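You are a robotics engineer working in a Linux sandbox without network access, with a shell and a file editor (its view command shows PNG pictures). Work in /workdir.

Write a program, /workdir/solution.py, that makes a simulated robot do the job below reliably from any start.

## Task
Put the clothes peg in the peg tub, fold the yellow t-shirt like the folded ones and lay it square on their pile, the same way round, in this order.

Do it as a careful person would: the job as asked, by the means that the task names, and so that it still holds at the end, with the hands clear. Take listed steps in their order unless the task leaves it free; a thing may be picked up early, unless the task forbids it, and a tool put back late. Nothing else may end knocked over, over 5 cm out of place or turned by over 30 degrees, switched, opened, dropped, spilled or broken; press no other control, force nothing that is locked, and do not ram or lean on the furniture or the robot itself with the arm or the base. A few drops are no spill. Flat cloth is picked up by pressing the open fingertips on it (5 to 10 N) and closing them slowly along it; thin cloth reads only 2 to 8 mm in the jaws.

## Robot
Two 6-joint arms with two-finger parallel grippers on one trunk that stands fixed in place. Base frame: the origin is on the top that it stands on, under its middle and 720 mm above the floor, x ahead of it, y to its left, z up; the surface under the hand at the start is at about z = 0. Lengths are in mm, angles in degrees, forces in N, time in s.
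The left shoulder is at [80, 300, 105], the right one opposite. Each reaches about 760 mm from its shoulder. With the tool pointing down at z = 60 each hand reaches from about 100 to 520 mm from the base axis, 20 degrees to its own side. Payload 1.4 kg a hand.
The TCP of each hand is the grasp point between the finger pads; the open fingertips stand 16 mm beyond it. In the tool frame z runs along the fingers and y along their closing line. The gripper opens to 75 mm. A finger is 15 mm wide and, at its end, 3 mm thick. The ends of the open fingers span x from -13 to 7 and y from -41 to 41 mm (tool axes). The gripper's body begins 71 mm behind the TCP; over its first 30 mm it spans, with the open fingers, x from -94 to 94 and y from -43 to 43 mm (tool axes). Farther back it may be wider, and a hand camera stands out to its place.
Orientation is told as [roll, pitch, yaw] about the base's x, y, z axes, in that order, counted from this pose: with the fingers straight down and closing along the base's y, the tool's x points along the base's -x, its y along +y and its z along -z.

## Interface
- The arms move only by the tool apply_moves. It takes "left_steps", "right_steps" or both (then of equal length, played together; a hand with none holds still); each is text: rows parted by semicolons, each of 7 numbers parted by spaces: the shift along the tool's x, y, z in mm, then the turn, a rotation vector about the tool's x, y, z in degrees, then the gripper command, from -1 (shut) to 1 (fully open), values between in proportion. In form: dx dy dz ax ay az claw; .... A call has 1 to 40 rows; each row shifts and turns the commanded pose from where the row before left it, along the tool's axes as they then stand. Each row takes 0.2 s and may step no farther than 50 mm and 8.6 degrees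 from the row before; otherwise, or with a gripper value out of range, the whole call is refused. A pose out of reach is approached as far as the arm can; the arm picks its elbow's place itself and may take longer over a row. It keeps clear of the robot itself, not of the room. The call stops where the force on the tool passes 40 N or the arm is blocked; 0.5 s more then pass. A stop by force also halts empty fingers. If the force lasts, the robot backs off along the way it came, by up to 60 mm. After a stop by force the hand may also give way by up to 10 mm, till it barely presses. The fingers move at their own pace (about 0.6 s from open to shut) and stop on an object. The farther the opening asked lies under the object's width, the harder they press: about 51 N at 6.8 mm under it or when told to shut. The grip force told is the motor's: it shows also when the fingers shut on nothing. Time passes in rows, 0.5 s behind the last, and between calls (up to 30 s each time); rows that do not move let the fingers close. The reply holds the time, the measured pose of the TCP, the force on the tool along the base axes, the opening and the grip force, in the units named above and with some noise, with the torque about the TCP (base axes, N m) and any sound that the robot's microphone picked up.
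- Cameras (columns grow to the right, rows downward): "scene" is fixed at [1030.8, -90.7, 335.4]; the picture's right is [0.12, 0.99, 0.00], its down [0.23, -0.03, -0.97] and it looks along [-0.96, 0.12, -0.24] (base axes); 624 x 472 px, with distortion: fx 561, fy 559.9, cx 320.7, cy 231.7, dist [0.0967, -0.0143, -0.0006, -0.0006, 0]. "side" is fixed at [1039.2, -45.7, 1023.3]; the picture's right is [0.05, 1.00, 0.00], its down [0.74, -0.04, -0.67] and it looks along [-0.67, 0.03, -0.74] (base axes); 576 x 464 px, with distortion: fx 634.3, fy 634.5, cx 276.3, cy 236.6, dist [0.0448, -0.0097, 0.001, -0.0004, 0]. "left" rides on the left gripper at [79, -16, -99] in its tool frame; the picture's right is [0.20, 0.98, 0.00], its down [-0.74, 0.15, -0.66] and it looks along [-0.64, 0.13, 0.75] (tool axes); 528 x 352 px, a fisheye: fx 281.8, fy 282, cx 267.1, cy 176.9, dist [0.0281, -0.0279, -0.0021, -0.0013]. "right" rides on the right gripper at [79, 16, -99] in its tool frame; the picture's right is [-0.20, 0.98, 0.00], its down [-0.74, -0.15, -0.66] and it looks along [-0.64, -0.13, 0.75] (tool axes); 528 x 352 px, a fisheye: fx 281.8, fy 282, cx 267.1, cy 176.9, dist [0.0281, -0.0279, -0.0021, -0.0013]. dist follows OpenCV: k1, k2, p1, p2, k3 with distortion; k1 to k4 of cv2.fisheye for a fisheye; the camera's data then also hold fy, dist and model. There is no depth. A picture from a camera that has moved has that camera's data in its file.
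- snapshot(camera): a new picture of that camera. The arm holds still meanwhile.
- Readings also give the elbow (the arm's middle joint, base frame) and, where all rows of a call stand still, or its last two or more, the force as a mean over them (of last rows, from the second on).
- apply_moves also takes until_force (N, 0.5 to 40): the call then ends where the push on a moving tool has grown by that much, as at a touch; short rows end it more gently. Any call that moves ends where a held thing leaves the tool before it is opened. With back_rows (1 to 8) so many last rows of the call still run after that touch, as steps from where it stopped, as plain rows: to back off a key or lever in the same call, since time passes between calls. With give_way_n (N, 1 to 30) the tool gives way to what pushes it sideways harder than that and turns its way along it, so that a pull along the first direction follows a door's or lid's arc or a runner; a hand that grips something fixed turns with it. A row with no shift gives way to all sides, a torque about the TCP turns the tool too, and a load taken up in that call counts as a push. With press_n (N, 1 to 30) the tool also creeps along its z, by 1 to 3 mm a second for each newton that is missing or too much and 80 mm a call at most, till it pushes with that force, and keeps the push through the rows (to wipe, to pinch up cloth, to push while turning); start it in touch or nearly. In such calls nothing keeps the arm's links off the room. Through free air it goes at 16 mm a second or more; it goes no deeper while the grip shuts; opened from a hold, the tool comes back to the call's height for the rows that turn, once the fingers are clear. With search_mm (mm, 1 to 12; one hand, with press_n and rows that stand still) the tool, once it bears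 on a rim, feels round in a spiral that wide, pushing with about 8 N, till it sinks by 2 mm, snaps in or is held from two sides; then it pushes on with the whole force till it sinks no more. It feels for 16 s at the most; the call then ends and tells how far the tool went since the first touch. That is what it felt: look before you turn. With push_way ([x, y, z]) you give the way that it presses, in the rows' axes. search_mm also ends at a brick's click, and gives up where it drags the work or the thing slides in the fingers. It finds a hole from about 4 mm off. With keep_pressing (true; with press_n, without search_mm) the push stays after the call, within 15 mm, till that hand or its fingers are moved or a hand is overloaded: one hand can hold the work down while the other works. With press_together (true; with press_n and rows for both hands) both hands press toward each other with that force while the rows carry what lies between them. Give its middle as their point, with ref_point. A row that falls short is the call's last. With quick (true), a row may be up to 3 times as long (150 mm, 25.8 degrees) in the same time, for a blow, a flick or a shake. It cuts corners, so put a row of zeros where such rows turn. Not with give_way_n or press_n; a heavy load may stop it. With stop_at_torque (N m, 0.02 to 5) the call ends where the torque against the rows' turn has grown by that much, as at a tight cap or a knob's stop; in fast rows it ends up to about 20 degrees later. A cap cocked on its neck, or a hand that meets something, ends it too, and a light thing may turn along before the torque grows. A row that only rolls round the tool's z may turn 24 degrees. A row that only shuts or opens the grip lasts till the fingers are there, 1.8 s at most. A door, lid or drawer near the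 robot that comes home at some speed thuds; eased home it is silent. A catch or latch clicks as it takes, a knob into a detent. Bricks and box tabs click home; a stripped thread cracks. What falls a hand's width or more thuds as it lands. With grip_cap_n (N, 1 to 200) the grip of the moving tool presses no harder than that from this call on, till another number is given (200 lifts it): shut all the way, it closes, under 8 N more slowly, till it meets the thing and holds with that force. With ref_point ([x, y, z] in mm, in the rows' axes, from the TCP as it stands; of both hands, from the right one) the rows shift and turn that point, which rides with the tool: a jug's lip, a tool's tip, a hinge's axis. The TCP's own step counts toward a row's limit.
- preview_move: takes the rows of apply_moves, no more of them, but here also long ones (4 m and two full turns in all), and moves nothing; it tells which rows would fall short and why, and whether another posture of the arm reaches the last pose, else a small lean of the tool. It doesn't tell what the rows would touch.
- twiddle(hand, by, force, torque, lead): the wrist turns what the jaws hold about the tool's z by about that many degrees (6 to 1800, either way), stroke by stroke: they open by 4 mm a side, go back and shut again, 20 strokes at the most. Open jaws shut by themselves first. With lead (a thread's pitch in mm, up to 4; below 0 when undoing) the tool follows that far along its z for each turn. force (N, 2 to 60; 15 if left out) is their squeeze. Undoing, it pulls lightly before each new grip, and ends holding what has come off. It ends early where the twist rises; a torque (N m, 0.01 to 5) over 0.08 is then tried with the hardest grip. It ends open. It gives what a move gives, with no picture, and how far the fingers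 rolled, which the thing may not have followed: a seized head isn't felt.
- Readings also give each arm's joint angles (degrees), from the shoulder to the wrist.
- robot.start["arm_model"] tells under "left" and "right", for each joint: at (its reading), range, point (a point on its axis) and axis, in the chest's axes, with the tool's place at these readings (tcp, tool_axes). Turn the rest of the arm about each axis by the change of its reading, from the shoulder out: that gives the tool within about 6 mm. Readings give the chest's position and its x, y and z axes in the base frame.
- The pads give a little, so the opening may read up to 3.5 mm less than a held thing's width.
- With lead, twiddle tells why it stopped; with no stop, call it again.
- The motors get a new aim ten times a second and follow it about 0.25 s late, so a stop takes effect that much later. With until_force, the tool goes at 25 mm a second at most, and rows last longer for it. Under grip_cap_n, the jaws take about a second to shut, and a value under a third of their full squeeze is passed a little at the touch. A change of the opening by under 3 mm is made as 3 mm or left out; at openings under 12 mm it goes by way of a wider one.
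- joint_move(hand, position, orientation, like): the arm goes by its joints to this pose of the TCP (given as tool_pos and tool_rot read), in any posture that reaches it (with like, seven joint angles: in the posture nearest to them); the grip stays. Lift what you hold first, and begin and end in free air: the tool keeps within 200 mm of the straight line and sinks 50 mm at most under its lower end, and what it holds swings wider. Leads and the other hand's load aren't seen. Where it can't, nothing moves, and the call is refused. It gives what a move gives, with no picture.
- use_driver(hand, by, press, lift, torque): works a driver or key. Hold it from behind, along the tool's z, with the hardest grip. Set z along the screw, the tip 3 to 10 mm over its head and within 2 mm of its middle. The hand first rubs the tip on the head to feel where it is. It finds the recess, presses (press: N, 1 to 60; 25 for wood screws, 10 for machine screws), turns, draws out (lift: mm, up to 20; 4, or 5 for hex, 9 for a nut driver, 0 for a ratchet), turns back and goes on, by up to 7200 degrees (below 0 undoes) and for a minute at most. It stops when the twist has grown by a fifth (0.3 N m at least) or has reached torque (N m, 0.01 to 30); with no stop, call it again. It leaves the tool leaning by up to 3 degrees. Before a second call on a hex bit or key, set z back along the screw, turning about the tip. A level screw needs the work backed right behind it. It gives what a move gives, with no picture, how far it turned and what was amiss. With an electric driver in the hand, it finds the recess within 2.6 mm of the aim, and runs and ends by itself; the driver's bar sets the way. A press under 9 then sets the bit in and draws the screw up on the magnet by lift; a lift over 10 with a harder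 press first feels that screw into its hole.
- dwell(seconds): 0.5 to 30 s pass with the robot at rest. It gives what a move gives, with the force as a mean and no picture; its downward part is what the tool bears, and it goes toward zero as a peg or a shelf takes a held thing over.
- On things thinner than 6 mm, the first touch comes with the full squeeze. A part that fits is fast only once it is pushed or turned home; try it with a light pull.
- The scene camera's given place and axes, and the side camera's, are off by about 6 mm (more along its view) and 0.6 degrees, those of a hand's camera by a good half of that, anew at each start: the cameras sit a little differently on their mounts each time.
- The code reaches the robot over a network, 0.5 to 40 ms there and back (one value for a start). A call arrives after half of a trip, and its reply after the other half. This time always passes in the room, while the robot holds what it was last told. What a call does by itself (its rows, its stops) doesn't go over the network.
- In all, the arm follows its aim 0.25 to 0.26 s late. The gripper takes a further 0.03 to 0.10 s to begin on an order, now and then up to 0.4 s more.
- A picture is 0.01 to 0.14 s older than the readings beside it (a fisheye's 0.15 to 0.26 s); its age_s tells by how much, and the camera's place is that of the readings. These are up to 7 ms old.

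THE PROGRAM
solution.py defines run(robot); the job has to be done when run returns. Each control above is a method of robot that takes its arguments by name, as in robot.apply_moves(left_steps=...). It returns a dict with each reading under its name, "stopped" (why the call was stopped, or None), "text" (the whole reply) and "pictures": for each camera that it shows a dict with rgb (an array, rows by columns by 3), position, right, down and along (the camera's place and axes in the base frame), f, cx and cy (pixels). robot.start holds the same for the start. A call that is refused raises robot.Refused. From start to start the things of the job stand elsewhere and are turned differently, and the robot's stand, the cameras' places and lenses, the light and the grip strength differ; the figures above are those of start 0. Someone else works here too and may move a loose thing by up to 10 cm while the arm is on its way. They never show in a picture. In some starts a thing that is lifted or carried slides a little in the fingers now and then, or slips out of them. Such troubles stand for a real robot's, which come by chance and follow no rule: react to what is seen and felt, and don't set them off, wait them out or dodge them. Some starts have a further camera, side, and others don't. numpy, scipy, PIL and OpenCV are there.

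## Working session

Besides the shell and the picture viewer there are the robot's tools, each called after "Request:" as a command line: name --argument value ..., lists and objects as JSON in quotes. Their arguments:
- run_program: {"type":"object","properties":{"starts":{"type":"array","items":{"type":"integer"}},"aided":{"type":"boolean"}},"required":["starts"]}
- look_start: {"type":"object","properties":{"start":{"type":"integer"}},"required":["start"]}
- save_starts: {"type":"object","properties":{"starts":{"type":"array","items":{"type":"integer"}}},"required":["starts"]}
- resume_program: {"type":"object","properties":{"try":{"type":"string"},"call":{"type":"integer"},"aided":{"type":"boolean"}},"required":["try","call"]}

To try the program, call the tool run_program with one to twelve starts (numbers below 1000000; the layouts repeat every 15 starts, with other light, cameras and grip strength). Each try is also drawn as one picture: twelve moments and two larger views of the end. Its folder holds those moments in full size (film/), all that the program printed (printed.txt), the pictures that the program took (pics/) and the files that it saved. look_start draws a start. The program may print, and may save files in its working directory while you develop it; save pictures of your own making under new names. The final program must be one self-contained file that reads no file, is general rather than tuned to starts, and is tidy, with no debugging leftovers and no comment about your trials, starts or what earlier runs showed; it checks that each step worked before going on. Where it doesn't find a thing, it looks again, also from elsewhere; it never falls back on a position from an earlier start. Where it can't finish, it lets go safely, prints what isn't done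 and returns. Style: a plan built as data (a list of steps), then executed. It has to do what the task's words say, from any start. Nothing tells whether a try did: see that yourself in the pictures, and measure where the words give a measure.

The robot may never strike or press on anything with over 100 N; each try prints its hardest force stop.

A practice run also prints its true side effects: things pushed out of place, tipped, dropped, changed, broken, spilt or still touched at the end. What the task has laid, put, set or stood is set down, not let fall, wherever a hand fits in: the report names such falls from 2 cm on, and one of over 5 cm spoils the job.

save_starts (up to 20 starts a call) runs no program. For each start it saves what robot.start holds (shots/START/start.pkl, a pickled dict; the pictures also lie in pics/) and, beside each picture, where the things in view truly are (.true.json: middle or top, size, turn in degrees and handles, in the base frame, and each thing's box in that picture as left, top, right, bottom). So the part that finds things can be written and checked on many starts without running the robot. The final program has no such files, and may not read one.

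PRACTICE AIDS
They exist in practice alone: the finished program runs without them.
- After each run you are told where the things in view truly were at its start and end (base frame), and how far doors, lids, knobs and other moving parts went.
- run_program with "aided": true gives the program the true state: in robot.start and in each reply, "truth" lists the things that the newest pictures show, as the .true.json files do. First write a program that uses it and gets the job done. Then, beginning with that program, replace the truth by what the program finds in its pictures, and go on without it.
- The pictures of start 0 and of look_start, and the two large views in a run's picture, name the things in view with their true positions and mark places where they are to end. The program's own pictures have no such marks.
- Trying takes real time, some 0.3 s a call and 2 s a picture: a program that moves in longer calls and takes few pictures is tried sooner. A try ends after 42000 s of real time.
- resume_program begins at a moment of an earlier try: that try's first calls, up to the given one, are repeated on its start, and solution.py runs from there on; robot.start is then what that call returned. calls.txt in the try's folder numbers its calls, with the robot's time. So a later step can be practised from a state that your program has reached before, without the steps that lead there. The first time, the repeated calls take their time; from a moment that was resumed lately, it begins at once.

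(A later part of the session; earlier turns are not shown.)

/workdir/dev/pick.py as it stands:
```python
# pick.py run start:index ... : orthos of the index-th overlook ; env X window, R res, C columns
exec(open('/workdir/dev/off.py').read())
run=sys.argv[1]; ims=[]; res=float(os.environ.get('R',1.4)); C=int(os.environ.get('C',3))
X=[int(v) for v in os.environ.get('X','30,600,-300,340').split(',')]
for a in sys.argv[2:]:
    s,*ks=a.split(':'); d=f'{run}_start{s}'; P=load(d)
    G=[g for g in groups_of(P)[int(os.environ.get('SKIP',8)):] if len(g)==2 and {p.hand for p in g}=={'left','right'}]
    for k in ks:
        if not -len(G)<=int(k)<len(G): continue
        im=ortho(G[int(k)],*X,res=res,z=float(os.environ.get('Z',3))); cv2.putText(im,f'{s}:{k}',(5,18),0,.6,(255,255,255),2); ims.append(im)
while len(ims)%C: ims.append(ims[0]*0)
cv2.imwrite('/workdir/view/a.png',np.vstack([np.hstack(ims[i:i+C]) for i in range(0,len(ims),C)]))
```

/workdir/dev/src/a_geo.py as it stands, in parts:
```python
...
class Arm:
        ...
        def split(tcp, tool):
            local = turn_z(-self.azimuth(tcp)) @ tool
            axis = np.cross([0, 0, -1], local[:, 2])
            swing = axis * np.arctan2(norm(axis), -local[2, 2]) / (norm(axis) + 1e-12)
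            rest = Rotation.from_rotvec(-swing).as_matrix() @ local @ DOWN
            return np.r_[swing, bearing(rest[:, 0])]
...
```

```bash
cd /workdir; ls runs | tail -14; ls runs/042_start94 runs/042_start94/pics | head -150; cat runs/042_start94/log.txt | cut -c1-200 | tail -90
```

```text
041_start87
041_start89
042_start100
042_start102
042_start104
042_start90
042_start91
042_start92
042_start93
042_start94
042_start95
042_start96
042_start97
042_start98
runs/042_start94:
calls.txt
film
film.png
log.txt
pics
printed.txt
rec.pkl
solution.py
state_025_look_round.pkl
state_030_find_the_pile.pkl
state_051_put_peg_in_tub.pkl
state_062_make_room.pkl
state_118_spread_shirt.pkl
state_154_fold_sides.pkl
state_157_fetch_hem.pkl
state_170_fold_in_half.pkl
state_188_turn_over.pkl
state_198_lay_on_pile.pkl
state_206_look.pkl

runs/042_start94/pics:
000_left.json
000_left.png
000_right.json
000_right.png
000_scene.json
000_scene.png
000_side.json
000_side.png
003_left.json
003_left.png
004_right.json
004_right.png
007_left.json
007_left.png
008_right.json
008_right.png
010_left.json
010_left.png
011_right.json
011_right.png
013_left.json
013_left.png
014_right.json
014_right.png
017_left.json
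017_left.png
018_right.json
018_right.png
020_left.json
020_left.png
021_right.json
021_right.png
023_left.json
023_left.png
024_right.json
024_right.png
027_left.json
027_left.png
028_right.json
028_right.png
031_left.json
031_left.png
033_left.json
033_left.png
038_right.json
038_right.png
040_right.json
040_right.png
043_right.json
043_right.png
050_right.json
050_right.png
052_right.json
052_right.png
058_right.json
058_right.png
059_right.json
059_right.png
062_right.json
062_right.png
071_right.json
071_right.png
072_right.json
072_right.png
075_left.json
075_left.png
076_right.json
076_right.png
087_right.json
087_right.png
106_left.json
106_left.png
107_right.json
107_right.png
121_left.json
121_left.png
122_right.json
122_right.png
138_left.json
138_left.png
139_right.json
139_right.png
141_left.json
141_left.png
142_right.json
142_right.png
152_left.json
152_left.png
153_right.json
153_right.png
162_left.json
162_left.png
163_right.json
163_right.png
172_left.json
172_left.png
173_right.json
173_right.png
182_left.json
182_left.png
183_right.json
183_right.png
185_left.json
185_left.png
186_right.json
186_right.png
193_side.json
193_side.png
195_side.json
195_side.png
198_side.json
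198_side.png
200_side.json
200_side.png
202_left.json
202_left.png
215_side.json
215_side.png
217_side.json
217_side.png
220_left.json
220_left.png
226_side.json
226_side.png
228_side.json
228_side.png
231_left.json
231_left.png
[96 860s 117+1.3] take_up |l [234,252,117]e[0,0,-3] h12 t12 lv-6 F[1,2,-1] op2.2 |r [420,-164,115]e[-3,2,-5] h38 t12 lv-3 F[5,1,1] op3.0
[97 916s 120+2.9] lay_shoulders_first |l [261,234,292]e[3,4,2] h-4 t41 lv-13 F[0,0,0] op2.1 |r [281,-244,461]e[-1,1,-4] h11 t76 lv13 F[0,1,-1] op3.0
[98 970s 122+2.7] lay_shoulders_first |l [383,261,24]e[-2,-4,2] h0 t1 lv-1 F[-6,0,0] op2.1 |r [492,-158,172]e[2,2,2] h2 t21 lv7 F[-11,-3,-7] op3.0
[99 1004s 124+1.9] lay_shoulders_first |l [403,270,123]e[0,0,0] h0 t3 lv-1 F[0,0,0] op40.1 |r [463,-94,73]e[3,1,3] h0 t5 lv2 F[-1,0,0] op40.0
[100 1024s 125+1.1] let_go |r [463,-96,163]e[0,-2,0] h1 t17 lv8 F[9,5,6] op40.0
[101 1034s 127+1.8] overlook |l [344,195,337] h98 t64 lv-35 F[2,2,2] op75.0 |r [350,-193,337] h-100 t63 lv30 F[4,-3,5] op75.0 T [[423,-126,1],[456,-124,80],[279,-239,4],[372,269,10],[229,29,2]]
fit [215,26] -8 0.45 face 1 [0.9 0.2 0.  0.3 0.8 0.7] hem ('[254,-81]', 11, 345)
[104 1039s 130+3.0] nip |l [294,186,82]e[3,-3,5] h-126 t4 lv4 F[1,0,4] op40.0 |r [262,-150,80]e[-3,-1,3] h110 t4 lv-4 F[2,2,2] op40.0
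[105 1040s 131+0.8] nip |l [293,187,44]e[2,-3,5] h-126 t4 lv4 F[3,-2,2] op40.0 |r [265,-148,42]e[-1,0,2] h110 t4 lv-4 F[2,3,2] op40.0
[106 1043s 132+0.7] nip |l [291,190,17]e[0,0,0] h-126 t4 lv4 F[0,0,2] op40.0 |r [264,-149,17]e[-1,0,0] h110 t4 lv-4 F[1,0,1] op40.0
[107 1094s 134+2.3] nip |l [304,181,-2]e[-1,2,-1] h-126 t5 lv4 F[-4,0,9] op3.2 |r [281,-143,0]e[-1,0,2] h110 t5 lv-5 F[-3,1,10] op2.6
[108 1119s 135+1.1] take_up |l [304,182,117]e[0,0,-3] h-127 t12 lv11 F[0,2,-4] op1.8 |r [280,-142,117]e[-2,1,-3] h110 t12 lv-12 F[0,-3,-3] op2.5
[109 1163s 137+2.2] stretch |l [551,156,467]e[-4,-2,-3] h-66 t77 lv73 F[-7,2,-10] op1.8 |r [551,-155,466]e[-4,2,-4] h65 t77 lv-73 F[-7,-2,-10] op2.5 T [[628,143,44],[600,-181,70],[544,-232,424],[580,2
[110 1182s 138+0.9] stretch |l [556,167,464]e[1,-3,-6] h-68 t76 lv73 F[0,-1,0] op1.8 |r [555,-166,463]e[0,3,-7] h68 t77 lv-74 F[-7,-2,-10] op2.5 T [[566,142,37],[540,-179,64],[544,-241,420],[588,224,3
[111 1205s 139+0.9] stretch |l [556,173,464]e[1,-4,-6] h-69 t77 lv74 F[9,-2,10] op1.8 |r [556,-173,464]e[1,5,-6] h68 t77 lv-74 F[-3,0,-3] op2.5 T [[593,135,38],[579,-181,65],[544,-247,421],[577,231,37
[112 1218s 140+0.8] stretch |l [555,180,463]e[0,-5,-7] h-72 t76 lv74 F[-4,1,-6] op1.8 |r [556,-180,463]e[1,5,-7] h71 t77 lv-74 F[5,4,6] op2.5 T [[606,130,44],[600,-172,66],[545,-252,416],[587,231,377]
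[113 1228s 140+0.7] stretch |l [557,183,462]e[2,-9,-8] h-73 t76 lv74 F[0,-2,-2] op1.8 |r [555,-184,462]e[0,8,-8] h73 t77 lv-75 F[1,2,0] op2.5 T [[599,124,44],[590,-174,66],[546,-255,415],[581,240,375]
[114 1316s 145+4.4] draw_on |l [122,176,15]e[3,-5,1] h-128 t1 lv1 F[1,0,0] op1.8 |r [120,-177,15]e[1,4,1] h128 t1 lv-1 F[1,-2,-2] op2.5
[115 1333s 146+1.3] let_go |l [120,180,101]e[3,-1,-4] h-128 t1 lv1 F[2,2,-4] op35.8 |r [115,-184,101]e[0,-2,-3] h128 t1 lv-1 F[3,-2,-4] op35.5
[116 1335s 149+2.7] overlook |l [344,198,341] h99 t64 lv-35 F[-2,-2,-2] op74.8 |r [344,-193,339] h-100 t63 lv31 F[-1,1,-3] op74.5 T [[545,143,7],[520,-188,12],[152,-253,2],[189,266,12],[62,18,2]]
fit [59,18] -4 0.61 face 1 [0.9 0.8 0.9 0.6 0.9 0.8] hem ('[536,-15]', 176, 335)
== fold_sides
[119 1339s 150+1.4] overlook |l [344,198,341] h99 t64 lv-35 F[0,1,1] op74.8 |r [345,-193,339] h-100 t63 lv31 F[0,1,0] op74.5 T [[545,143,7],[520,-188,12],[152,-253,2],[189,266,12],[62,18,2]]
[122 1343s 152+2.0] nip |l [224,250,83]e[0,1,5] h-28 t6 lv-4 F[0,1,3] op39.8
[123 1343s 153+0.7] nip |l [223,249,43]e[-1,1,2] h-28 t7 lv-4 F[1,0,3] op39.8
[124 1344s 154+0.8] nip |l [226,248,16]e[2,0,-1] h-29 t6 lv-4 F[-1,2,2] op39.8
[125 1370s 155+1.7] nip |l [217,233,-2]e[2,0,0] h-29 t7 lv-4 F[3,-1,5] op1.8
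[126 1426s 158+2.9] fold_inward |l [197,2,25]e[4,1,1] h19 t20 lv19 F[-4,9,-1] op1.8
[127 1453s 160+2.0] fold_inward |l [209,-50,79]e[-3,0,-3] h20 t6 lv5 F[2,-4,2] op13.8
[128 1457s 162+1.7] overlook |l [342,197,328] h99 t64 lv-35 F[-2,-5,-3] op74.6 |r [346,-194,338] h-100 t63 lv31 F[-1,2,-1] op74.5 T [[544,116,24],[520,-188,12],[152,-253,2],[170,-26,6],[62,18,2]]
[131 1461s 164+2.0] nip |l [483,118,75]e[2,-1,-3] h-5 t11 lv-4 F[12,-5,3] op39.6
[132 1462s 165+0.7] nip |l [484,117,37]e[3,-2,-4] h-5 t11 lv-4 F[8,-2,3] op39.6
[133 1466s 165+0.7] nip |l [479,119,18]e[-2,0,0] h-5 t10 lv-4 F[6,-2,1] op39.6
[134 1497s 167+1.8] nip |l [475,109,3]e[-4,7,3] h-5 t11 lv-4 F[-9,6,4] op3.8
[135 1528s 169+1.7] fold_inward |l [477,88,22]e[-1,1,2] h1 t24 lv20 F[-10,8,-3] op3.6
[136 1557s 171+1.9] fold_inward |l [476,33,73]e[2,1,-5] h4 t27 lv13 F[-6,6,-4] op13.6
[137 1561s 173+1.8] overlook |l [340,200,344] h98 t64 lv-36 F[0,0,2] op74.7 |r [346,-193,338] h-100 t63 lv31 F[1,-1,0] op74.5 T [[537,73,7],[526,-183,11],[152,-252,2],[174,-25,6],[64,18,2]]
[140 1565s 175+2.0] nip |r [199,-232,80]e[0,0,1] h19 t20 lv4 F[3,0,2] op39.5
[141 1566s 175+0.7] nip |r [199,-234,44]e[0,-1,2] h19 t20 lv4 F[0,1,2] op39.5
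[142 1566s 176+0.7] nip |r [198,-232,20]e[-1,1,1] h20 t21 lv4 F[1,0,2] op39.5
[143 1589s 178+1.8] nip |r [191,-217,1]e[-1,-1,1] h20 t21 lv3 F[1,-1,8] op3.0
[144 1654s 181+3.3] fold_inward |r [201,33,26]e[0,-2,0] h-21 t25 lv-14 F[-4,-5,0] op3.0
[145 1680s 183+2.0] fold_inward |r [225,86,79]e[-3,3,-4] h-22 t21 lv0 F[3,3,0] op14.0
[146 1681s 185+1.6] overlook |l [343,198,340] h99 t64 lv-35 F[0,1,1] op74.7 |r [352,-196,334] h-100 t63 lv31 F[2,-5,4] op75.0 T [[537,73,7],[532,-99,8],[161,49,44],[175,-24,5],[67,14,2]]
[149 1685s 186+1.7] nip |r [464,-104,78]e[-4,4,0] h-3 t9 lv4 F[8,4,3] op40.0
[150 1686s 187+0.8] nip |r [465,-104,41]e[-3,4,1] h-4 t9 lv4 F[2,1,2] op40.0
[151 1690s 188+0.7] nip |r [470,-108,22]e[1,0,4] h-3 t9 lv4 F[-7,-3,-1] op40.0
[152 1735s 190+1.7] nip |r [468,-98,1]e[-2,-8,2] h-4 t8 lv4 F[1,0,10] op4.4
[153 1773s 191+1.4] fold_inward |r [470,-135,22]e[0,3,2] h-8 t22 lv-20 F[-8,-6,-2] op4.2
[154 1814s 193+2.0] fold_inward |r [474,-85,75]e[1,-2,-3] h-11 t24 lv-13 F[9,7,3] op14.2
== fetch_hem
[155 1816s 195+1.8] overlook |l [343,197,339] h99 t64 lv-35 F[1,0,1] op74.7 |r [346,-192,335] h-100 t63 lv31 F[2,-2,3] op75.0 T [[555,29,3],[535,-129,7],[184,39,44],[184,-32,5],[80,17,2]]
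== fold_in_half
[158 1819s 196+1.1] overlook |l [343,197,339] h99 t64 lv-35 F[1,2,1] op74.7 |r [346,-193,335] h-100 t63 lv31 F[0,1,-2] op75.0 T [[555,29,3],[535,-129,7],[184,39,44],[184,-32,5],[80,17,2]]
[161 1822s 198+1.9] nip |l [527,54,77]e[1,-2,-5] h-8 t24 lv-10 F[12,-6,4] op46.7 |r [509,-149,82]e[-2,-1,1] h-2 t16 lv11 F[11,4,3] op47.0
[162 1823s 198+0.7] nip |l [527,54,42]e[2,-2,-3] h-8 t25 lv-10 F[8,-4,2] op46.7 |r [510,-146,43]e[0,1,-1] h-2 t16 lv11 F[2,0,2] op47.0
[163 1826s 199+0.7] nip |l [522,57,20]e[-3,1,-2] h-8 t25 lv-10 F[9,-4,1] op46.7 |r [510,-149,22]e[-1,-1,1] h-2 t16 lv11 F[0,0,0] op47.0
[164 1854s 201+1.8] nip |l [525,42,5]e[1,7,4] h-8 t25 lv-9 F[-4,2,6] op4.2 |r [511,-133,3]e[-1,-7,2] h-2 t16 lv10 F[7,0,8] op5.9
[165 1891s 203+1.8] fold_in_half |l [589,47,35]e[-2,0,-5] h-23 t40 lv-13 F[3,-2,2] op4.2 |r [574,-144,35]e[-5,0,-4] h15 t40 lv13 F[7,2,1] op5.5
[167 1971s 207+4.4] fold_in_half |l [180,110,26]e[1,-1,2] h-150 t36 lv31 F[1,0,1] op4.2 |r [164,-82,24]e[-2,-2,0] h142 t36 lv-31 F[0,0,3] op5.1
[169 2077s 214+7.1] fold_in_half |l [223,168,149]e[0,0,-1] h-114 t18 lv15 F[0,4,-5] op20.2 |r [198,-142,149]e[-3,1,-1] h107 t18 lv-15 F[-1,-1,-2] op20.1
== turn_over
[171 2080s 216+1.8] turn_over |r [275,-470,380] h-40 t58 lv3 F[1,2,-1] op20.1
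[173 2082s 217+1.3] view |l [242,-54,260] h-182 t37 lv22 F[-1,-4,2] op74.7 T [[133,119,2],[131,-80,2],[249,38,34],[257,-35,5],[151,10,2]]
pack [253,9] -3 [233,266] fill 0.76 badge False
[175 2085s 220+2.3] nip |l [252,-38,87]e[2,3,2] h4 t32 lv12 F[0,-3,3] op47.7
[176 2085s 220+0.8] nip |l [253,-38,50]e[3,4,2] h4 t32 lv14 F[1,-5,2] op47.7
[177 2097s 221+0.7] nip |l [250,-41,26]e[0,0,1] h4 t31 lv14 F[1,-2,2] op47.7
[178 2157s 223+2.2] nip |l [252,-44,10]e[1,-24,8] h5 t31 lv9 F[0,-4,10] op0.0
[179 2179s 225+1.4] nip |l [253,-31,47]e[3,-1,2] h5 t32 lv14 F[-2,5,-1] op47.9
[180 2183s 226+0.7] nip |l [249,-28,27]e[-1,1,2] h4 t31 lv15 F[1,-4,2] op47.9
[181 2218s 228+2.3] nip |l [253,-29,8]e[1,-22,9] h5 t31 lv9 F[-1,-2,10] op0.0
[182 2239s 229+1.3] nip |l [254,-16,46]e[2,1,2] h4 t32 lv14 F[-1,3,-2] op47.6
[183 2242s 230+0.7] nip |l [251,-17,27]e[-1,0,2] h4 t31 lv14 F[0,-1,2] op47.6
[184 2267s 232+1.9] nip |l [254,-24,8]e[1,-28,12] h5 t31 lv8 F[-1,-7,12] op1.9
[185 2364s 237+5.3] turn_over |l [282,308,30]e[1,2,0] h-10 t26 lv-24 F[0,-2,3] op1.9
[187 2401s 239+2.0] turn_over |l [286,367,100]e[-1,-1,0] h-7 t15 lv-10 F[2,2,-1] op17.9
== lay_on_pile
[189 2403s 241+2.2] view |l [270,122,262] h-171 t37 lv22 F[-2,2,-5] op74.6 T [[150,156,2],[188,188,19],[266,144,26],[283,74,21],[179,82,2]]
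pack [240,166] -41 [189,280] fill 0.6 badge False
[191 2406s 243+2.0] nip |l [269,315,85]e[1,2,3] h-41 t16 lv-16 F[1,0,2] op47.6
[192 2407s 244+0.8] nip |l [269,316,48]e[1,3,3] h-41 t16 lv-16 F[1,0,2] op47.6
[193 2407s 245+0.7] nip |l [270,314,24]e[2,1,2] h-41 t16 lv-16 F[-2,0,2] op47.6
[194 2436s 246+1.7] nip |l [258,298,-2]e[5,2,-1] h-41 t15 lv-15 F[5,2,9] op3.1
[195 2553s 252+5.2] lay_on_pile |l [243,748,84]e[4,-7,0] h-30 t5 lv4 F[-6,-13,-5] op2.0
[197 2585s 254+2.1] lay_on_pile |l [254,797,146]e[-4,7,-4] h-30 t22 lv21 F[-5,-11,-6] op18.0
== look
[199 2586s 255+1.1] view |l [304,655,244] h-50 t35 lv23 F[1,1,2] op75.0 T [[159,566,18],[172,631,64],[283,506,40],[269,487,61],[241,421,2]]
[201 2589s 257+2.6] view |l [275,528,261] h162 t23 lv-23 F[1,0,1] op75.0 T [[159,566,18],[172,631,64],[283,506,40],[269,487,61],[241,421,2]]
[203 2591s 259+1.7] overlook |l [338,199,342] h99 t64 lv-34 F[1,2,2] op75.0 |r [348,-195,338] h-100 t63 lv31 F[0,-1,-1] op75.0 T [[159,566,18],[172,631,64],[283,506,40],[269,487,61],[241,421,2]]
```

```bash
cd /workdir; python3 dev/pick.py 042 94:0:1:2:3:4:5:6:7:8 && cat dev/off.py dev/dbg.py dev/harness.py
```

```text
import glob,pickle,sys,os
exec(''.join(open(f).read() for f in sorted(glob.glob('/workdir/dev/src/*.py'))))
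def load(run):
    d=pickle.load(open(f'/workdir/runs/{run}/rec.pkl','rb')); pics=[]
    for s in d['pics']:
        p=Picture.__new__(Picture); p.__dict__=s; pics.append(p)
    return pics
def ortho(pics,x0=40,x1=640,y0=-340,y1=340,z=3,res=1.0,marks=True,each=False):
    X,Y=np.meshgrid(np.arange(x0,x1,res),np.arange(y0,y1,res),indexing='ij'); P=np.dstack([X,Y,np.full(X.shape,z)])
    out=np.zeros((*X.shape,3),np.uint8); best=np.full(X.shape,1e9)
    for p in pics:
        px=np.float32(p.project(P)); s=cv2.remap(np.float32(p.free),px,None,cv2.INTER_LINEAR)>.99
        d=np.linalg.norm(P-p.position,axis=-1); d=d*d/(p.position[2]-z); s&=d<best; best[s]=d[s]
        out[s]=cv2.remap(p.rgb,px,None,cv2.INTER_CUBIC)[s]
    im=out[...,::-1].copy(); c=lambda q:(int((q[1]-y0)/res),int((q[0]-x0)/res))
    for x in range(0,701,100):
        for y in range(-700,801,100): cv2.circle(im,c((x,y)),2,(255,255,255) if x!=300 and y else (0,0,0),-1)
    t=getattr(pics[-1],'truth',{}).get('yellow t-shirt')
    if t and marks:
        for i,q in enumerate(t['own_corners']+[t['neck']]): cv2.circle(im,c(q),3,(0,0,255),-1); cv2.putText(im,str(i),c(q),0,.5,(0,0,255))
    return im
def groups_of(p):
    G=[]
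    for q in p:
        if G and q.call==G[-1][-1].call+1: G[-1].append(q)
        else: G.append([q])
    return G
def boxes(run): return {k:Box(**v) for k,v in pickle.load(open(f'/workdir/runs/{run}/rec.pkl','rb'))['boxes'].items()}
I=lambda v:np.round(v).astype(int).tolist()
def draw(im,pts,x0,y0,res,col,closed=True): cv2.polylines(im,[np.int32(np.c_[(pts[:,1]-y0)/res,(pts[:,0]-x0)/res])],closed,col,1)
def arms_of(run):
    st=pickle.load(open(sorted(glob.glob(f'/workdir/runs/{run}/state_*'))[0],'rb')); A={h:Arm(st['start']['arm_model'][h],np.array(st['start']['chest position'])) for h in HANDS}
    for h in HANDS: A[h].errors=st['errors'][h]
    return A


import time, pickle, sys
LOG=open('log.txt','w'); T0=time.time(); THINGS={}; NCALL=[0]; REC=[]; CL=[]
def say(*a): print(*a,file=LOG,flush=True)
def I(v): return str(np.round(np.array(v,float)).astype(int).tolist()).replace(' ','')
def note(r):
    for t in r.get('truth') or []:
        n=t['name']
        if n.startswith('folded'): n+=str(int(t['centre'][2]//21))
        THINGS[n]=t
class Spy:
    def __init__(s,robot,start=None): s.r=robot; s.start=start or robot.start; s.Refused=robot.Refused; note(robot.start)
    def __getattr__(s,n):
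        def f(**k):
            r=getattr(s.r,n)(**k); NCALL[0]+=1; note(r); return r
        return f
_move=Hands.move
def move(self,ways,*a,**k):
    t=self.reading['clock']; ok=_move(self,ways,*a,**k); L=self.reading; s=THINGS.get('yellow t-shirt'); f=sys._getframe(1)
    while f.f_code.co_name in('go','go_both'): f=f.f_back
    def one(h):
        p,R=self.pose(h); y=R[:,1]; w=[w for w in ways[h] if w.tip is not None]
        return f"|{h[0]} {I(self.tip(h))}"+(f"e{I(self.tip(h)-w[-1].tip)}" if w else '')+f" h{self.heading(h):.0f} t{np.degrees(np.arccos(-R[2,2])):.0f} lv{np.degrees(np.arcsin(y[2])):.0f} F{I(L[h+'_ft_force'])} op{L[h+'_opening']}"
    say(f"[{NCALL[0]} {time.time()-T0:.0f}s {L['clock']:.0f}+{L['clock']-t:.1f}] {f.f_code.co_name}",*[x[:170] for x in L['text'].split('\n') if not x.startswith(('stops so far','left_','right_','left joints','right joints','chest','clock'))],*[one(h) for h in ways],*(['T',I(np.array(s['own_corners']+[s['neck']]))] if s and f.f_code.co_name in('overlook','view','stretch') else []))
    if f.f_code.co_name.startswith(SNAP) and ok: snap(self)
    return ok
SNAP=()
Hands.move=move
_pic=Hands.picture
def picture(self,hand):
    p=_pic(self,hand); p.call=NCALL[0]; p.truth=dict(THINGS); REC.append(p); return p
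Hands.picture=picture
def dump(job):
    pickle.dump(dict(pics=[p.__dict__ for p in REC],errors={h:job.hands.arms[h].errors for h in HANDS},boxes={k:v.__dict__ for k,v in job.__dict__.items() if isinstance(v,Box)}),open('rec.pkl','wb'))
def snap(hands):
    try: hands.robot.snapshot(camera='side')
    except Exception as e: hands.robot.snapshot(camera='scene')

# ---- dev harness: steps with saved states
RESUME=None
def pack(v): return ('Box',v.__dict__) if isinstance(v,Box) else v
def unpack(v): return Box(**v[1]) if isinstance(v,tuple) and len(v)==2 and isinstance(v[0],str) and v[0]=='Box' else v
def save_state(job,name):
    h=job.hands
    st=dict(start={k:v for k,v in h.robot.start.items() if k in('arm_model','chest position')},errors={k:a.errors for k,a in h.arms.items()},
            command=h.command,settled=h.settled,lag=h.lag,aperture=h.aperture,mounts=h.mounts,ncall=NCALL[0],things=dict(THINGS),
            attrs={k:pack(v) for k,v in job.__dict__.items() if k not in('hands','pics','pictures')})
    pickle.dump(st,open(f'state_{NCALL[0]:03d}_{name}.pkl','wb'))
def make_job(robot,cls):
    if RESUME is None: return cls(Spy(robot))
    import base64,zlib
    st=pickle.loads(zlib.decompress(base64.b64decode(RESUME))); THINGS.update(st['things']); NCALL[0]=st['ncall']
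    spy=Spy(robot,{**st['start'],**robot.start,'pictures':{h:dict(rgb=0,position=[0]*3,right=[0]*3,down=[0]*3,along=[0]*3,f=1,cx=1,cy=1) for h in HANDS}})
    if 'left_tool_pos' not in spy.start: spy.start.update({k:v for k,v in robot.dwell(seconds=0.5).items() if k!='pictures'}); NCALL[0]+=1; note(spy.start)
    job=cls(spy); h=job.hands
    for k in HANDS: h.arms[k].errors=st['errors'][k]
    h.command,h.settled,h.lag,h.aperture,h.mounts=st['command'],st['settled'],st['lag'],st['aperture'],st['mounts']; job.__dict__.update({k:unpack(v) for k,v in st['attrs'].items()})
    return job
def play(robot,steps):
    job=make_job(robot,Robot)
    try:
        for f in steps:
            say('==',f.__name__); f(job); save_state(job,f.__name__)
    except Exception:
        import traceback; say('FAILED',traceback.format_exc()[-700:])
    finally: dump(job)
```

View /workdir/view/a.png

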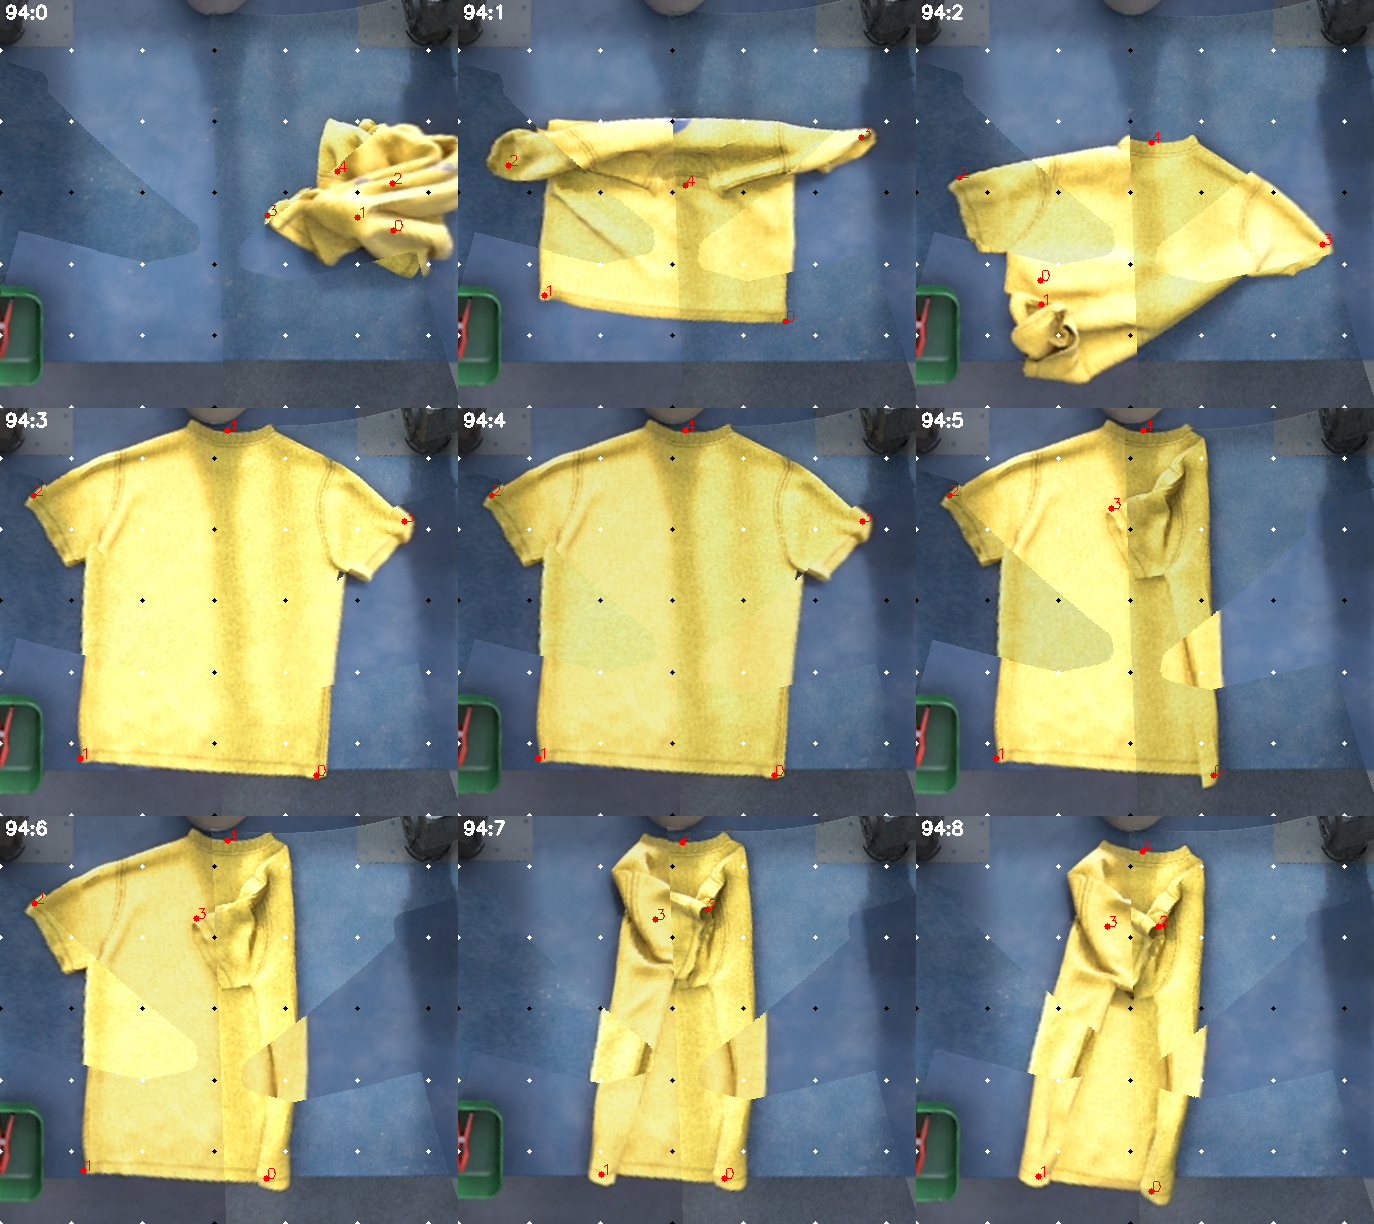

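```bash
cd /workdir; R=2.0 C=5 X=30,600,-280,280 python3 dev/pick.py 042 93:-7:-6:-5:-4:-2 96:-7:-6:-5:-4:-2 98:-7:-6:-5:-4:-2 102:-7:-6:-5:-4:-2; cp view/a.png view/b.png; python3 - <<'P'
import cv2,numpy as np,glob
fs=[f'/workdir/runs/042_start94/pics/{n}.png' for n in ('193_side','195_side','198_side','200_side','202_left','215_side','217_side','220_left','226_side')]
ims=[cv2.resize(cv2.imread(f),(466,372)) for f in fs]
cv2.imwrite('/workdir/view/a.png',np.vstack([np.hstack(ims[i:i+3]) for i in (0,3,6)]))
P
```

```text
(no output)
```

View /workdir/view/b.png

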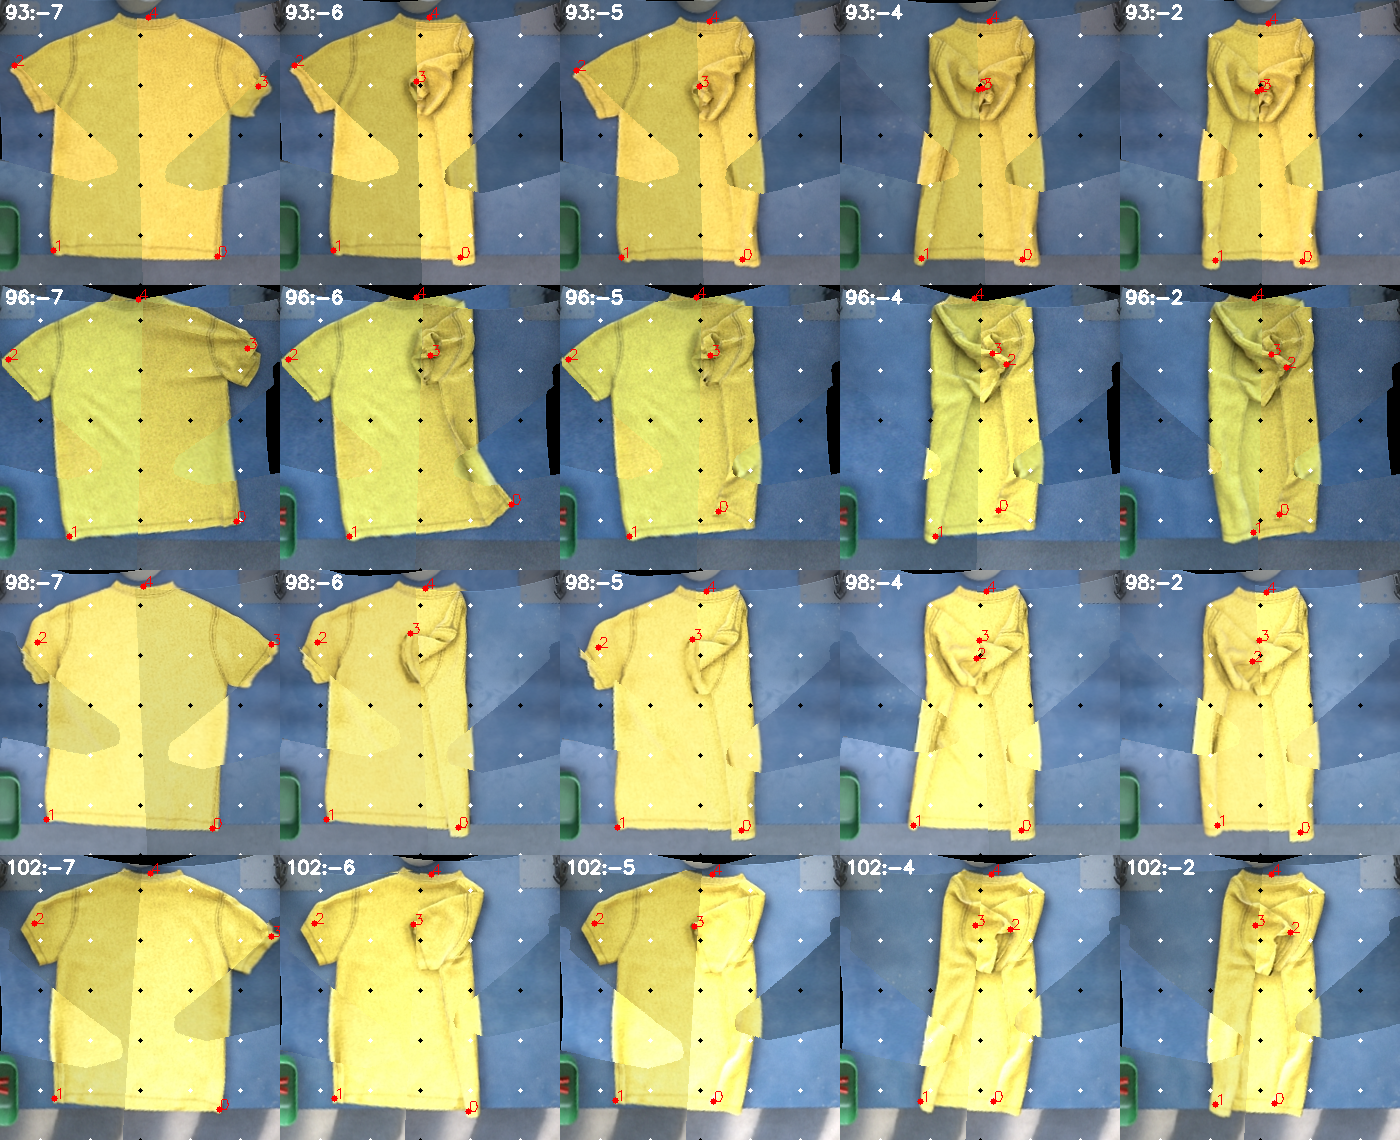

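View /workdir/view/a.png

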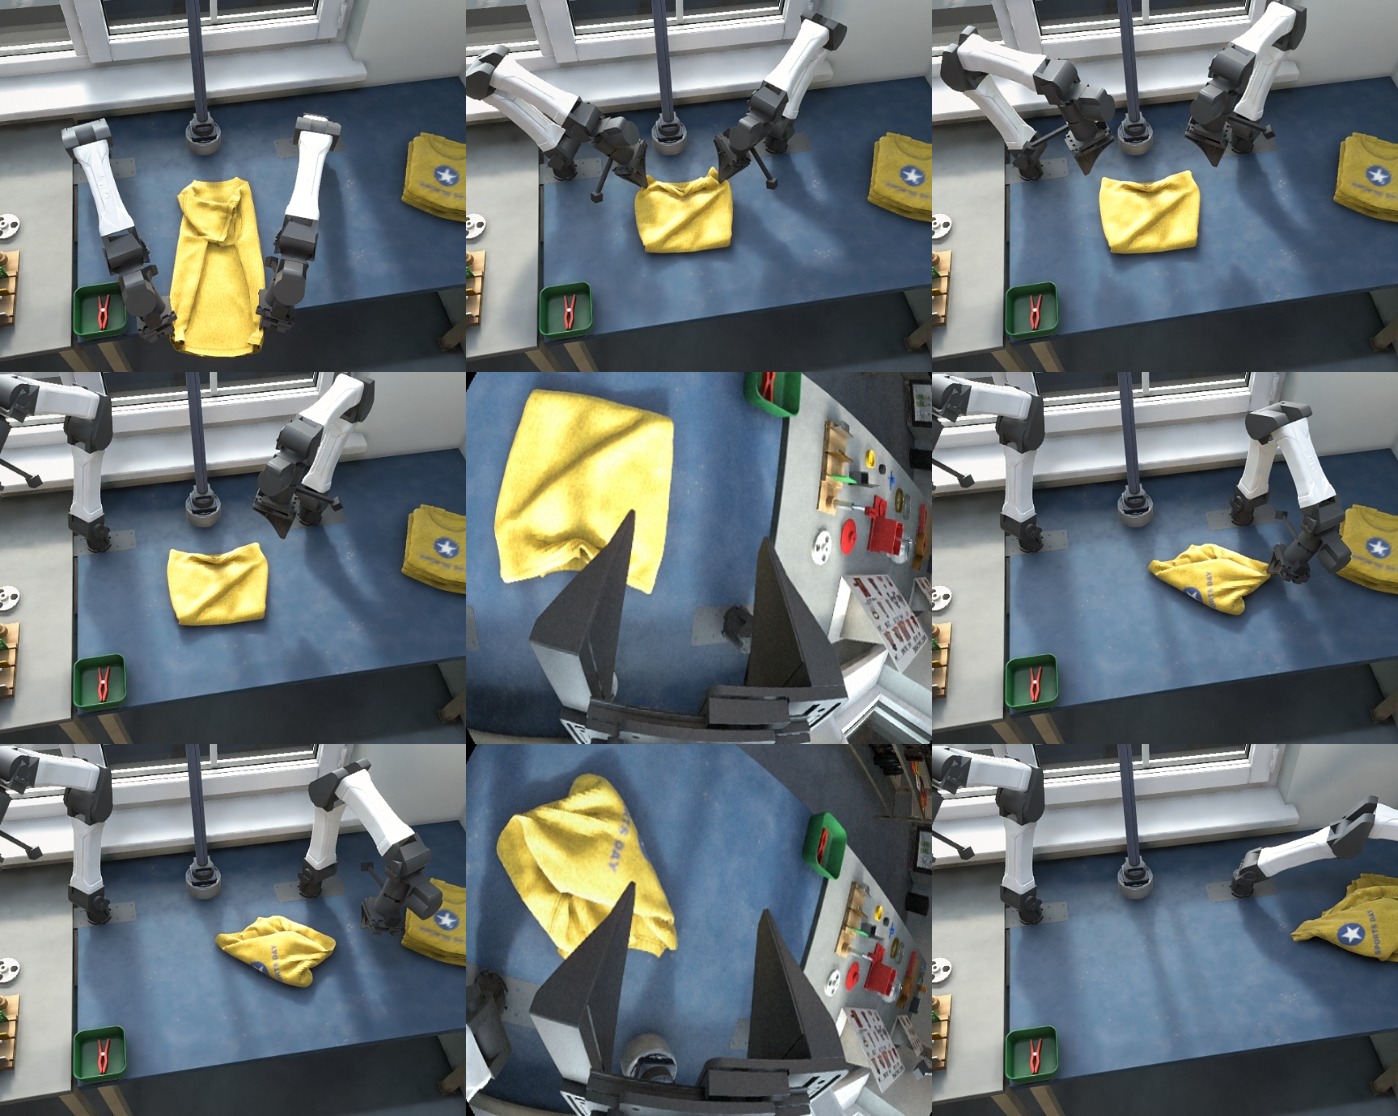

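```bash
cd /workdir; ls dev/old; for d in $(ls runs | awk -F_ '{print $1}' | sort -u); do f=$(ls -d runs/${d}_* | head -1); echo "$d $(ls -d runs/${d}_* | sed 's/.*start//' | tr '\n' ' ') :: $(tail -1 $f/solution.py | cut -c1-200)"; done | tail -25; nproc; free -g
```

```text
ba1.py
ba2.py
e1.py
e10.py
e11.py
e12.py
e13.py
e2.py
e3.py
e4.py
e5.py
e6.py
e7.py
e8.py
e9.py
fit1.py
fit2.py
g_spread1.py
g_spread2.py
lib0.py
lib1.py
lib2.py
lib3.py
lib4.py
poses.py
poses2.py
src1
018 12  :: def run(robot): play(robot,XJob,[lay_toward])
019 12  :: def run(robot): play(robot,XJob,[lay_away])
020 12  :: def run(robot): play(robot,XJob,[side12])
021 12  :: def run(robot): play(robot,XJob,[lay_flap])
022 12  :: def run(robot): play(robot,XJob,[tip12,lay_tip])
023 12  :: def run(robot): play(robot,XJob,[sleeves,half])
024 12  :: def run(robot): play(robot,XJob,[tilt_lay])
025 12  :: def run(robot): play(robot,XJob,[shoulders,lay_x])
026 12  :: def run(robot): play(robot,XJob,[lay_b,half_x])
027 12  :: def run(robot): play(robot,XJob,[sleeves2,lay_c,fold_sleeves])
028 12  :: def run(robot): play(robot,XJob,[let_go,hems,sleeves3])
029 12  :: def run(robot): play(robot,XJob,[sleeve_r,half2])
030 12  :: def run(robot): play(robot,XJob,[t2grab,t2carry])
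031 12  :: def run(robot): play(robot,XJob,[half3,t4])
032 12  :: def run(robot): play(robot,XJob,[half3,t4])
033 12  :: def run(robot): play(robot,XJob,[half3,t4])
034 12  :: def run(robot): play(robot,XJob,[page])
035 30 31 32 33 34 35 36 37 38 39 40 44  :: def run(robot): play(robot,XJob,[survey])
036 45 51 52 55  :: def run(robot): play(robot,[look_round,find_the_pile,report,put_peg_in_tub,make_room])
037 45 51 52 55  :: def run(robot): play(robot,[look_round,find_the_pile,report,put_peg_in_tub,make_room,first,second,diagonal,shoulders,see])
038 45 46 47 51 52 54 55 59  :: def run(robot): play(robot,[look_round,find_the_pile,report,put_peg_in_tub,make_room,first,second,diagonal,shoulders,see])
039 45 46 47 48 50 52 54 55 58 59  :: def run(robot): play(robot,[look_round,find_the_pile,report,put_peg_in_tub,make_room,spread_shirt])
040 60 61 62 64 66 67 69 70 72 74  :: def run(robot): play(robot,[look_round,find_the_pile,put_peg_in_tub,make_room,spread_shirt,fold_sides,fold_in_half,look])
041 75 76 77 81 82 85 87 89  :: def run(robot): play(robot,[look_round,find_the_pile,put_peg_in_tub,make_room,spread_shirt,fold_sides,fold_in_half,look])
042 100 102 104 90 91 92 93 94 95 96 97 98  :: def run(robot): play(robot,[look_round,find_the_pile,put_peg_in_tub,make_room,spread_shirt,fold_sides,fetch_hem,fold_in_half,turn_over,lay_on_pile,look])
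2
               total        used        free      shared  buff/cache   available
Mem:               3           0           3           0           0           3
Swap:              0           0           0tail: cannot open 'runs/002_start14/solution.py' for reading: No such file or directory
```

```bash
cd /workdir; cat dev/old/e13.py | tail -60; ls runs/03[0-4]_start12/pics runs/040_start60/pics | tr '\n' ' ' | cut -c1-100; python3 - <<'P'
import cv2,numpy as np,glob
ims=[]
for r in ('030','031','032','033','034'):
    fs=sorted(glob.glob(f'/workdir/runs/{r}_start12/pics/*_side.png'))[1:] or sorted(glob.glob(f'/workdir/runs/{r}_start12/pics/*_scene.png'))[1:]
    print(r,len(fs),fs[-1] if fs else None)
    fs=[fs[i] for i in np.linspace(max(0,len(fs)-8),len(fs)-1,4).astype(int)]
    for f in fs:
        im=cv2.imread(f); h,w=im.shape[:2]; im=cv2.resize(im,(350,280)); cv2.putText(im,r+' '+f.split('/')[-1][:3],(5,18),0,.6,(0,0,255),2); ims.append(im)
cv2.imwrite('/workdir/view/a.png',np.vstack([np.hstack(ims[i:i+4]) for i in range(0,len(ims),4)]))
P
```

```text
    return tilt
def nip(job,grabs,opening=40,depth=26,ln=12,force=8,tilt=0):
    """grabs: hand -> (edge point, heading, side): the cloth lies toward heading+90*side"""
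    hands=job.hands; T={h:bent_tilt(hands.arms[h],at_height(e,50),hd,ln*sd,tilt) for h,(e,hd,sd) in grabs.items()}
    def W(z,op=opening,**k):
        out={}
        for h,(e,hd,sd) in grabs.items():
            xy=np.array(e)+unit(hd+90*sd)*(depth-op/2-2)
            out[h]=TW((*xy,z+(op/2+2)*np.sin(np.radians(ln))+7*np.sin(np.radians(T[h]))),hd,T[h],ln*sd,opening=op,**k)
        return out
    go=lambda L,**k:hands.move({h:[w[h] for w in L] for h in grabs},**k)
    go([W(120),W(75)],**FAST); go([W(38)]); go([W(15)],fine=True)
    go([W(2,press=force-1,rows=2),W(1,12,press=force,rows=3),W(0,4,press=force)],fine=True,touching=True)
    return T
def half3(job):
    hands=job.hands; yl,yr=122,-88; yc=(yl+yr)/2; s=(yl-yr)/2-20; xg=510
    nip(job,{'left':((xg,yl),0,-1),'right':((xg,yr),0,1)})
    def W(x,z,ln,roll,t=0,y=5,s=s): return (TW((x,y+s,z),0,t,-ln,roll),TW((x,y-s,z),0,t,ln,-roll))
    both(job,[W(505,70,25,15,20,y=10),W(495,150,45,45,25),W(470,205,50,75,30)],speed=150,rest=2); snap(hands,'scene')
    xn=corner(4)[0]-20; say('neck top',xn); y=corner(4)[1]; xf=xn+245; R=241-28
    A=lambda a,k=1:(xf+R*np.cos(np.radians(a)),R*np.sin(np.radians(a))*k+18)
    both(job,[W(*A(105,.85),50,105,20,y),W(*A(130,.8),50,130,5,y)],speed=150); snap(hands,'side')
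    both(job,[W(*A(160,.7),50,155,0,y),W(*A(180),50,165,0,y)],speed=150); snap(hands,'side')
    both(job,[(Way(opening=20),)*2,W(xf-R,50,50,165,0,y,s+40),W(xf-R+30,150,30,120,0,y,s+80)],speed=200)
    look(job,'half')
def t4(job):
    hands=job.hands; h='left'; n=corner(4); g=np.array([n[0]+30,n[1]]); tau=20
    hands.move({'right':[Way(joints=PARK)]},**FAST)
    nip(job,{h:((n[0]-3,n[1]),-90,1)},opening=55,depth=42,tilt=tau)
    hands.move({h:[TW((g[0]+25,g[1],90),-90,tau,30),TW((g[0]+110,g[1],210),-90,tau,25),TW((g[0]+190,g[1]+30,300),-80,tau+15,10)]},speed=180); snap(hands,'side','scene')
    c=np.array([208,552.]); yaw=111; a=unit(yaw-90)
    P=lambda s,z,d,t=tau:TW((*(c+a*s),62+z),yaw,t,-d)
    hands.move({h:[TW((440,300,320),10,45),P(125,245,25,35)]},speed=200,rest=4); snap(hands,'side')
    hands.move({h:[P(125,205,25,30),P(50,140,30),P(-30,65,35),P(-75,22,40)]},speed=130); snap(hands,'side')
    hands.move({h:[Way(opening=22),P(-110,45,40),P(-125,120,20)]},speed=150)
    hands.move({h:[Way((170,440,250),50,10)]},rest=2); job.pics=[hands.picture(h)]
    hands.move({h:[Way(joints=LOOK)]},**FAST); snap(hands,'side')
def half3(job):
    hands=job.hands; yl,yr=122,-88; yc=(yl+yr)/2; s=(yl-yr)/2-7; xg=512
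    nip(job,{'left':((xg,yl),0,-1),'right':((xg,yr),0,1)})
    def W(x,z,ln,roll,t=0,y=5,s=s): return (TW((x,y+s,z),0,t,-ln,roll),TW((x,y-s,z),0,t,ln,-roll))
    both(job,[W(535,35,25,5,25,y=10),W(570,60,35,20,30,y=0)],speed=150,rest=1); snap(hands,'side')
    xn=corner(4)[0]-20; say('neck top',xn); y=corner(4)[1]; xf=xn+245; R=241-30
    A=lambda a,k=1:(xf+R*np.cos(np.radians(a)),R*np.sin(np.radians(a))*k+18)
    both(job,[W(*A(50,.8),42,50,25,y/2),W(*A(95,.85),42,95,15,y),W(*A(130,.8),40,122,5,y)],speed=150); snap(hands,'side','scene')
    both(job,[W(*A(160,.7),38,143,0,y),W(*A(180),36,152,0,y)],speed=150); snap(hands,'side')
    both(job,[(Way(opening=20),)*2,W(xf-R,60,30,145,0,y,s+30),W(xf-R+40,150,15,110,10,y,s+60)],speed=200)
    look(job,'half')
def page(job):
    hands=job.hands; h='left'
    hands.move({'right':[Way(joints=PARK)]},**FAST)
    T=nip(job,{h:((262,-143),0,1)},opening=45,depth=32,ln=0)[h]
    c=np.array([208,552.]); yaw=111; b=unit(yaw)
    hands.move({h:[TW((262,-90,100),0,T,-15),TW((275,20,185),0,20,-25),TW((295,150,185),0,25,-20),TW((305,280,130),5,10,-10)]},speed=300,quick=True); snap(hands,'side','scene')
    P=lambda s,z,d=0:TW((*(c+b*s-8*unit(21)),62+z),yaw-90,0,d)
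    hands.move({h:[P(-170,70),P(-90,60),P(-30,28)]},speed=180); snap(hands,'side')
    hands.move({h:[P(20,20),P(92,18,-15)]},speed=150); snap(hands,'side')
    hands.move({h:[Way(opening=30),P(125,40,-10),P(130,110,0)]},speed=150)
    hands.move({h:[Way(joints=[-55,-5,75,88,90,0],opening=75)]},rest=2,**FAST); job.pics=[hands.picture(h)]
    hands.move({h:[Way(joints=LOOK)]},**FAST); snap(hands,'side')
runs/030_start12/pics: 177_side.json 177_side.png 181_side.json 181_side.png 182_scene.json 182_scen
030 5 /workdir/runs/030_start12/pics/198_side.png
031 1 /workdir/runs/031_start12/pics/168_side.png
032 2 /workdir/runs/032_start12/pics/174_side.png
033 8 /workdir/runs/033_start12/pics/200_side.png
034 4 /workdir/runs/034_start12/pics/200_side.png
```

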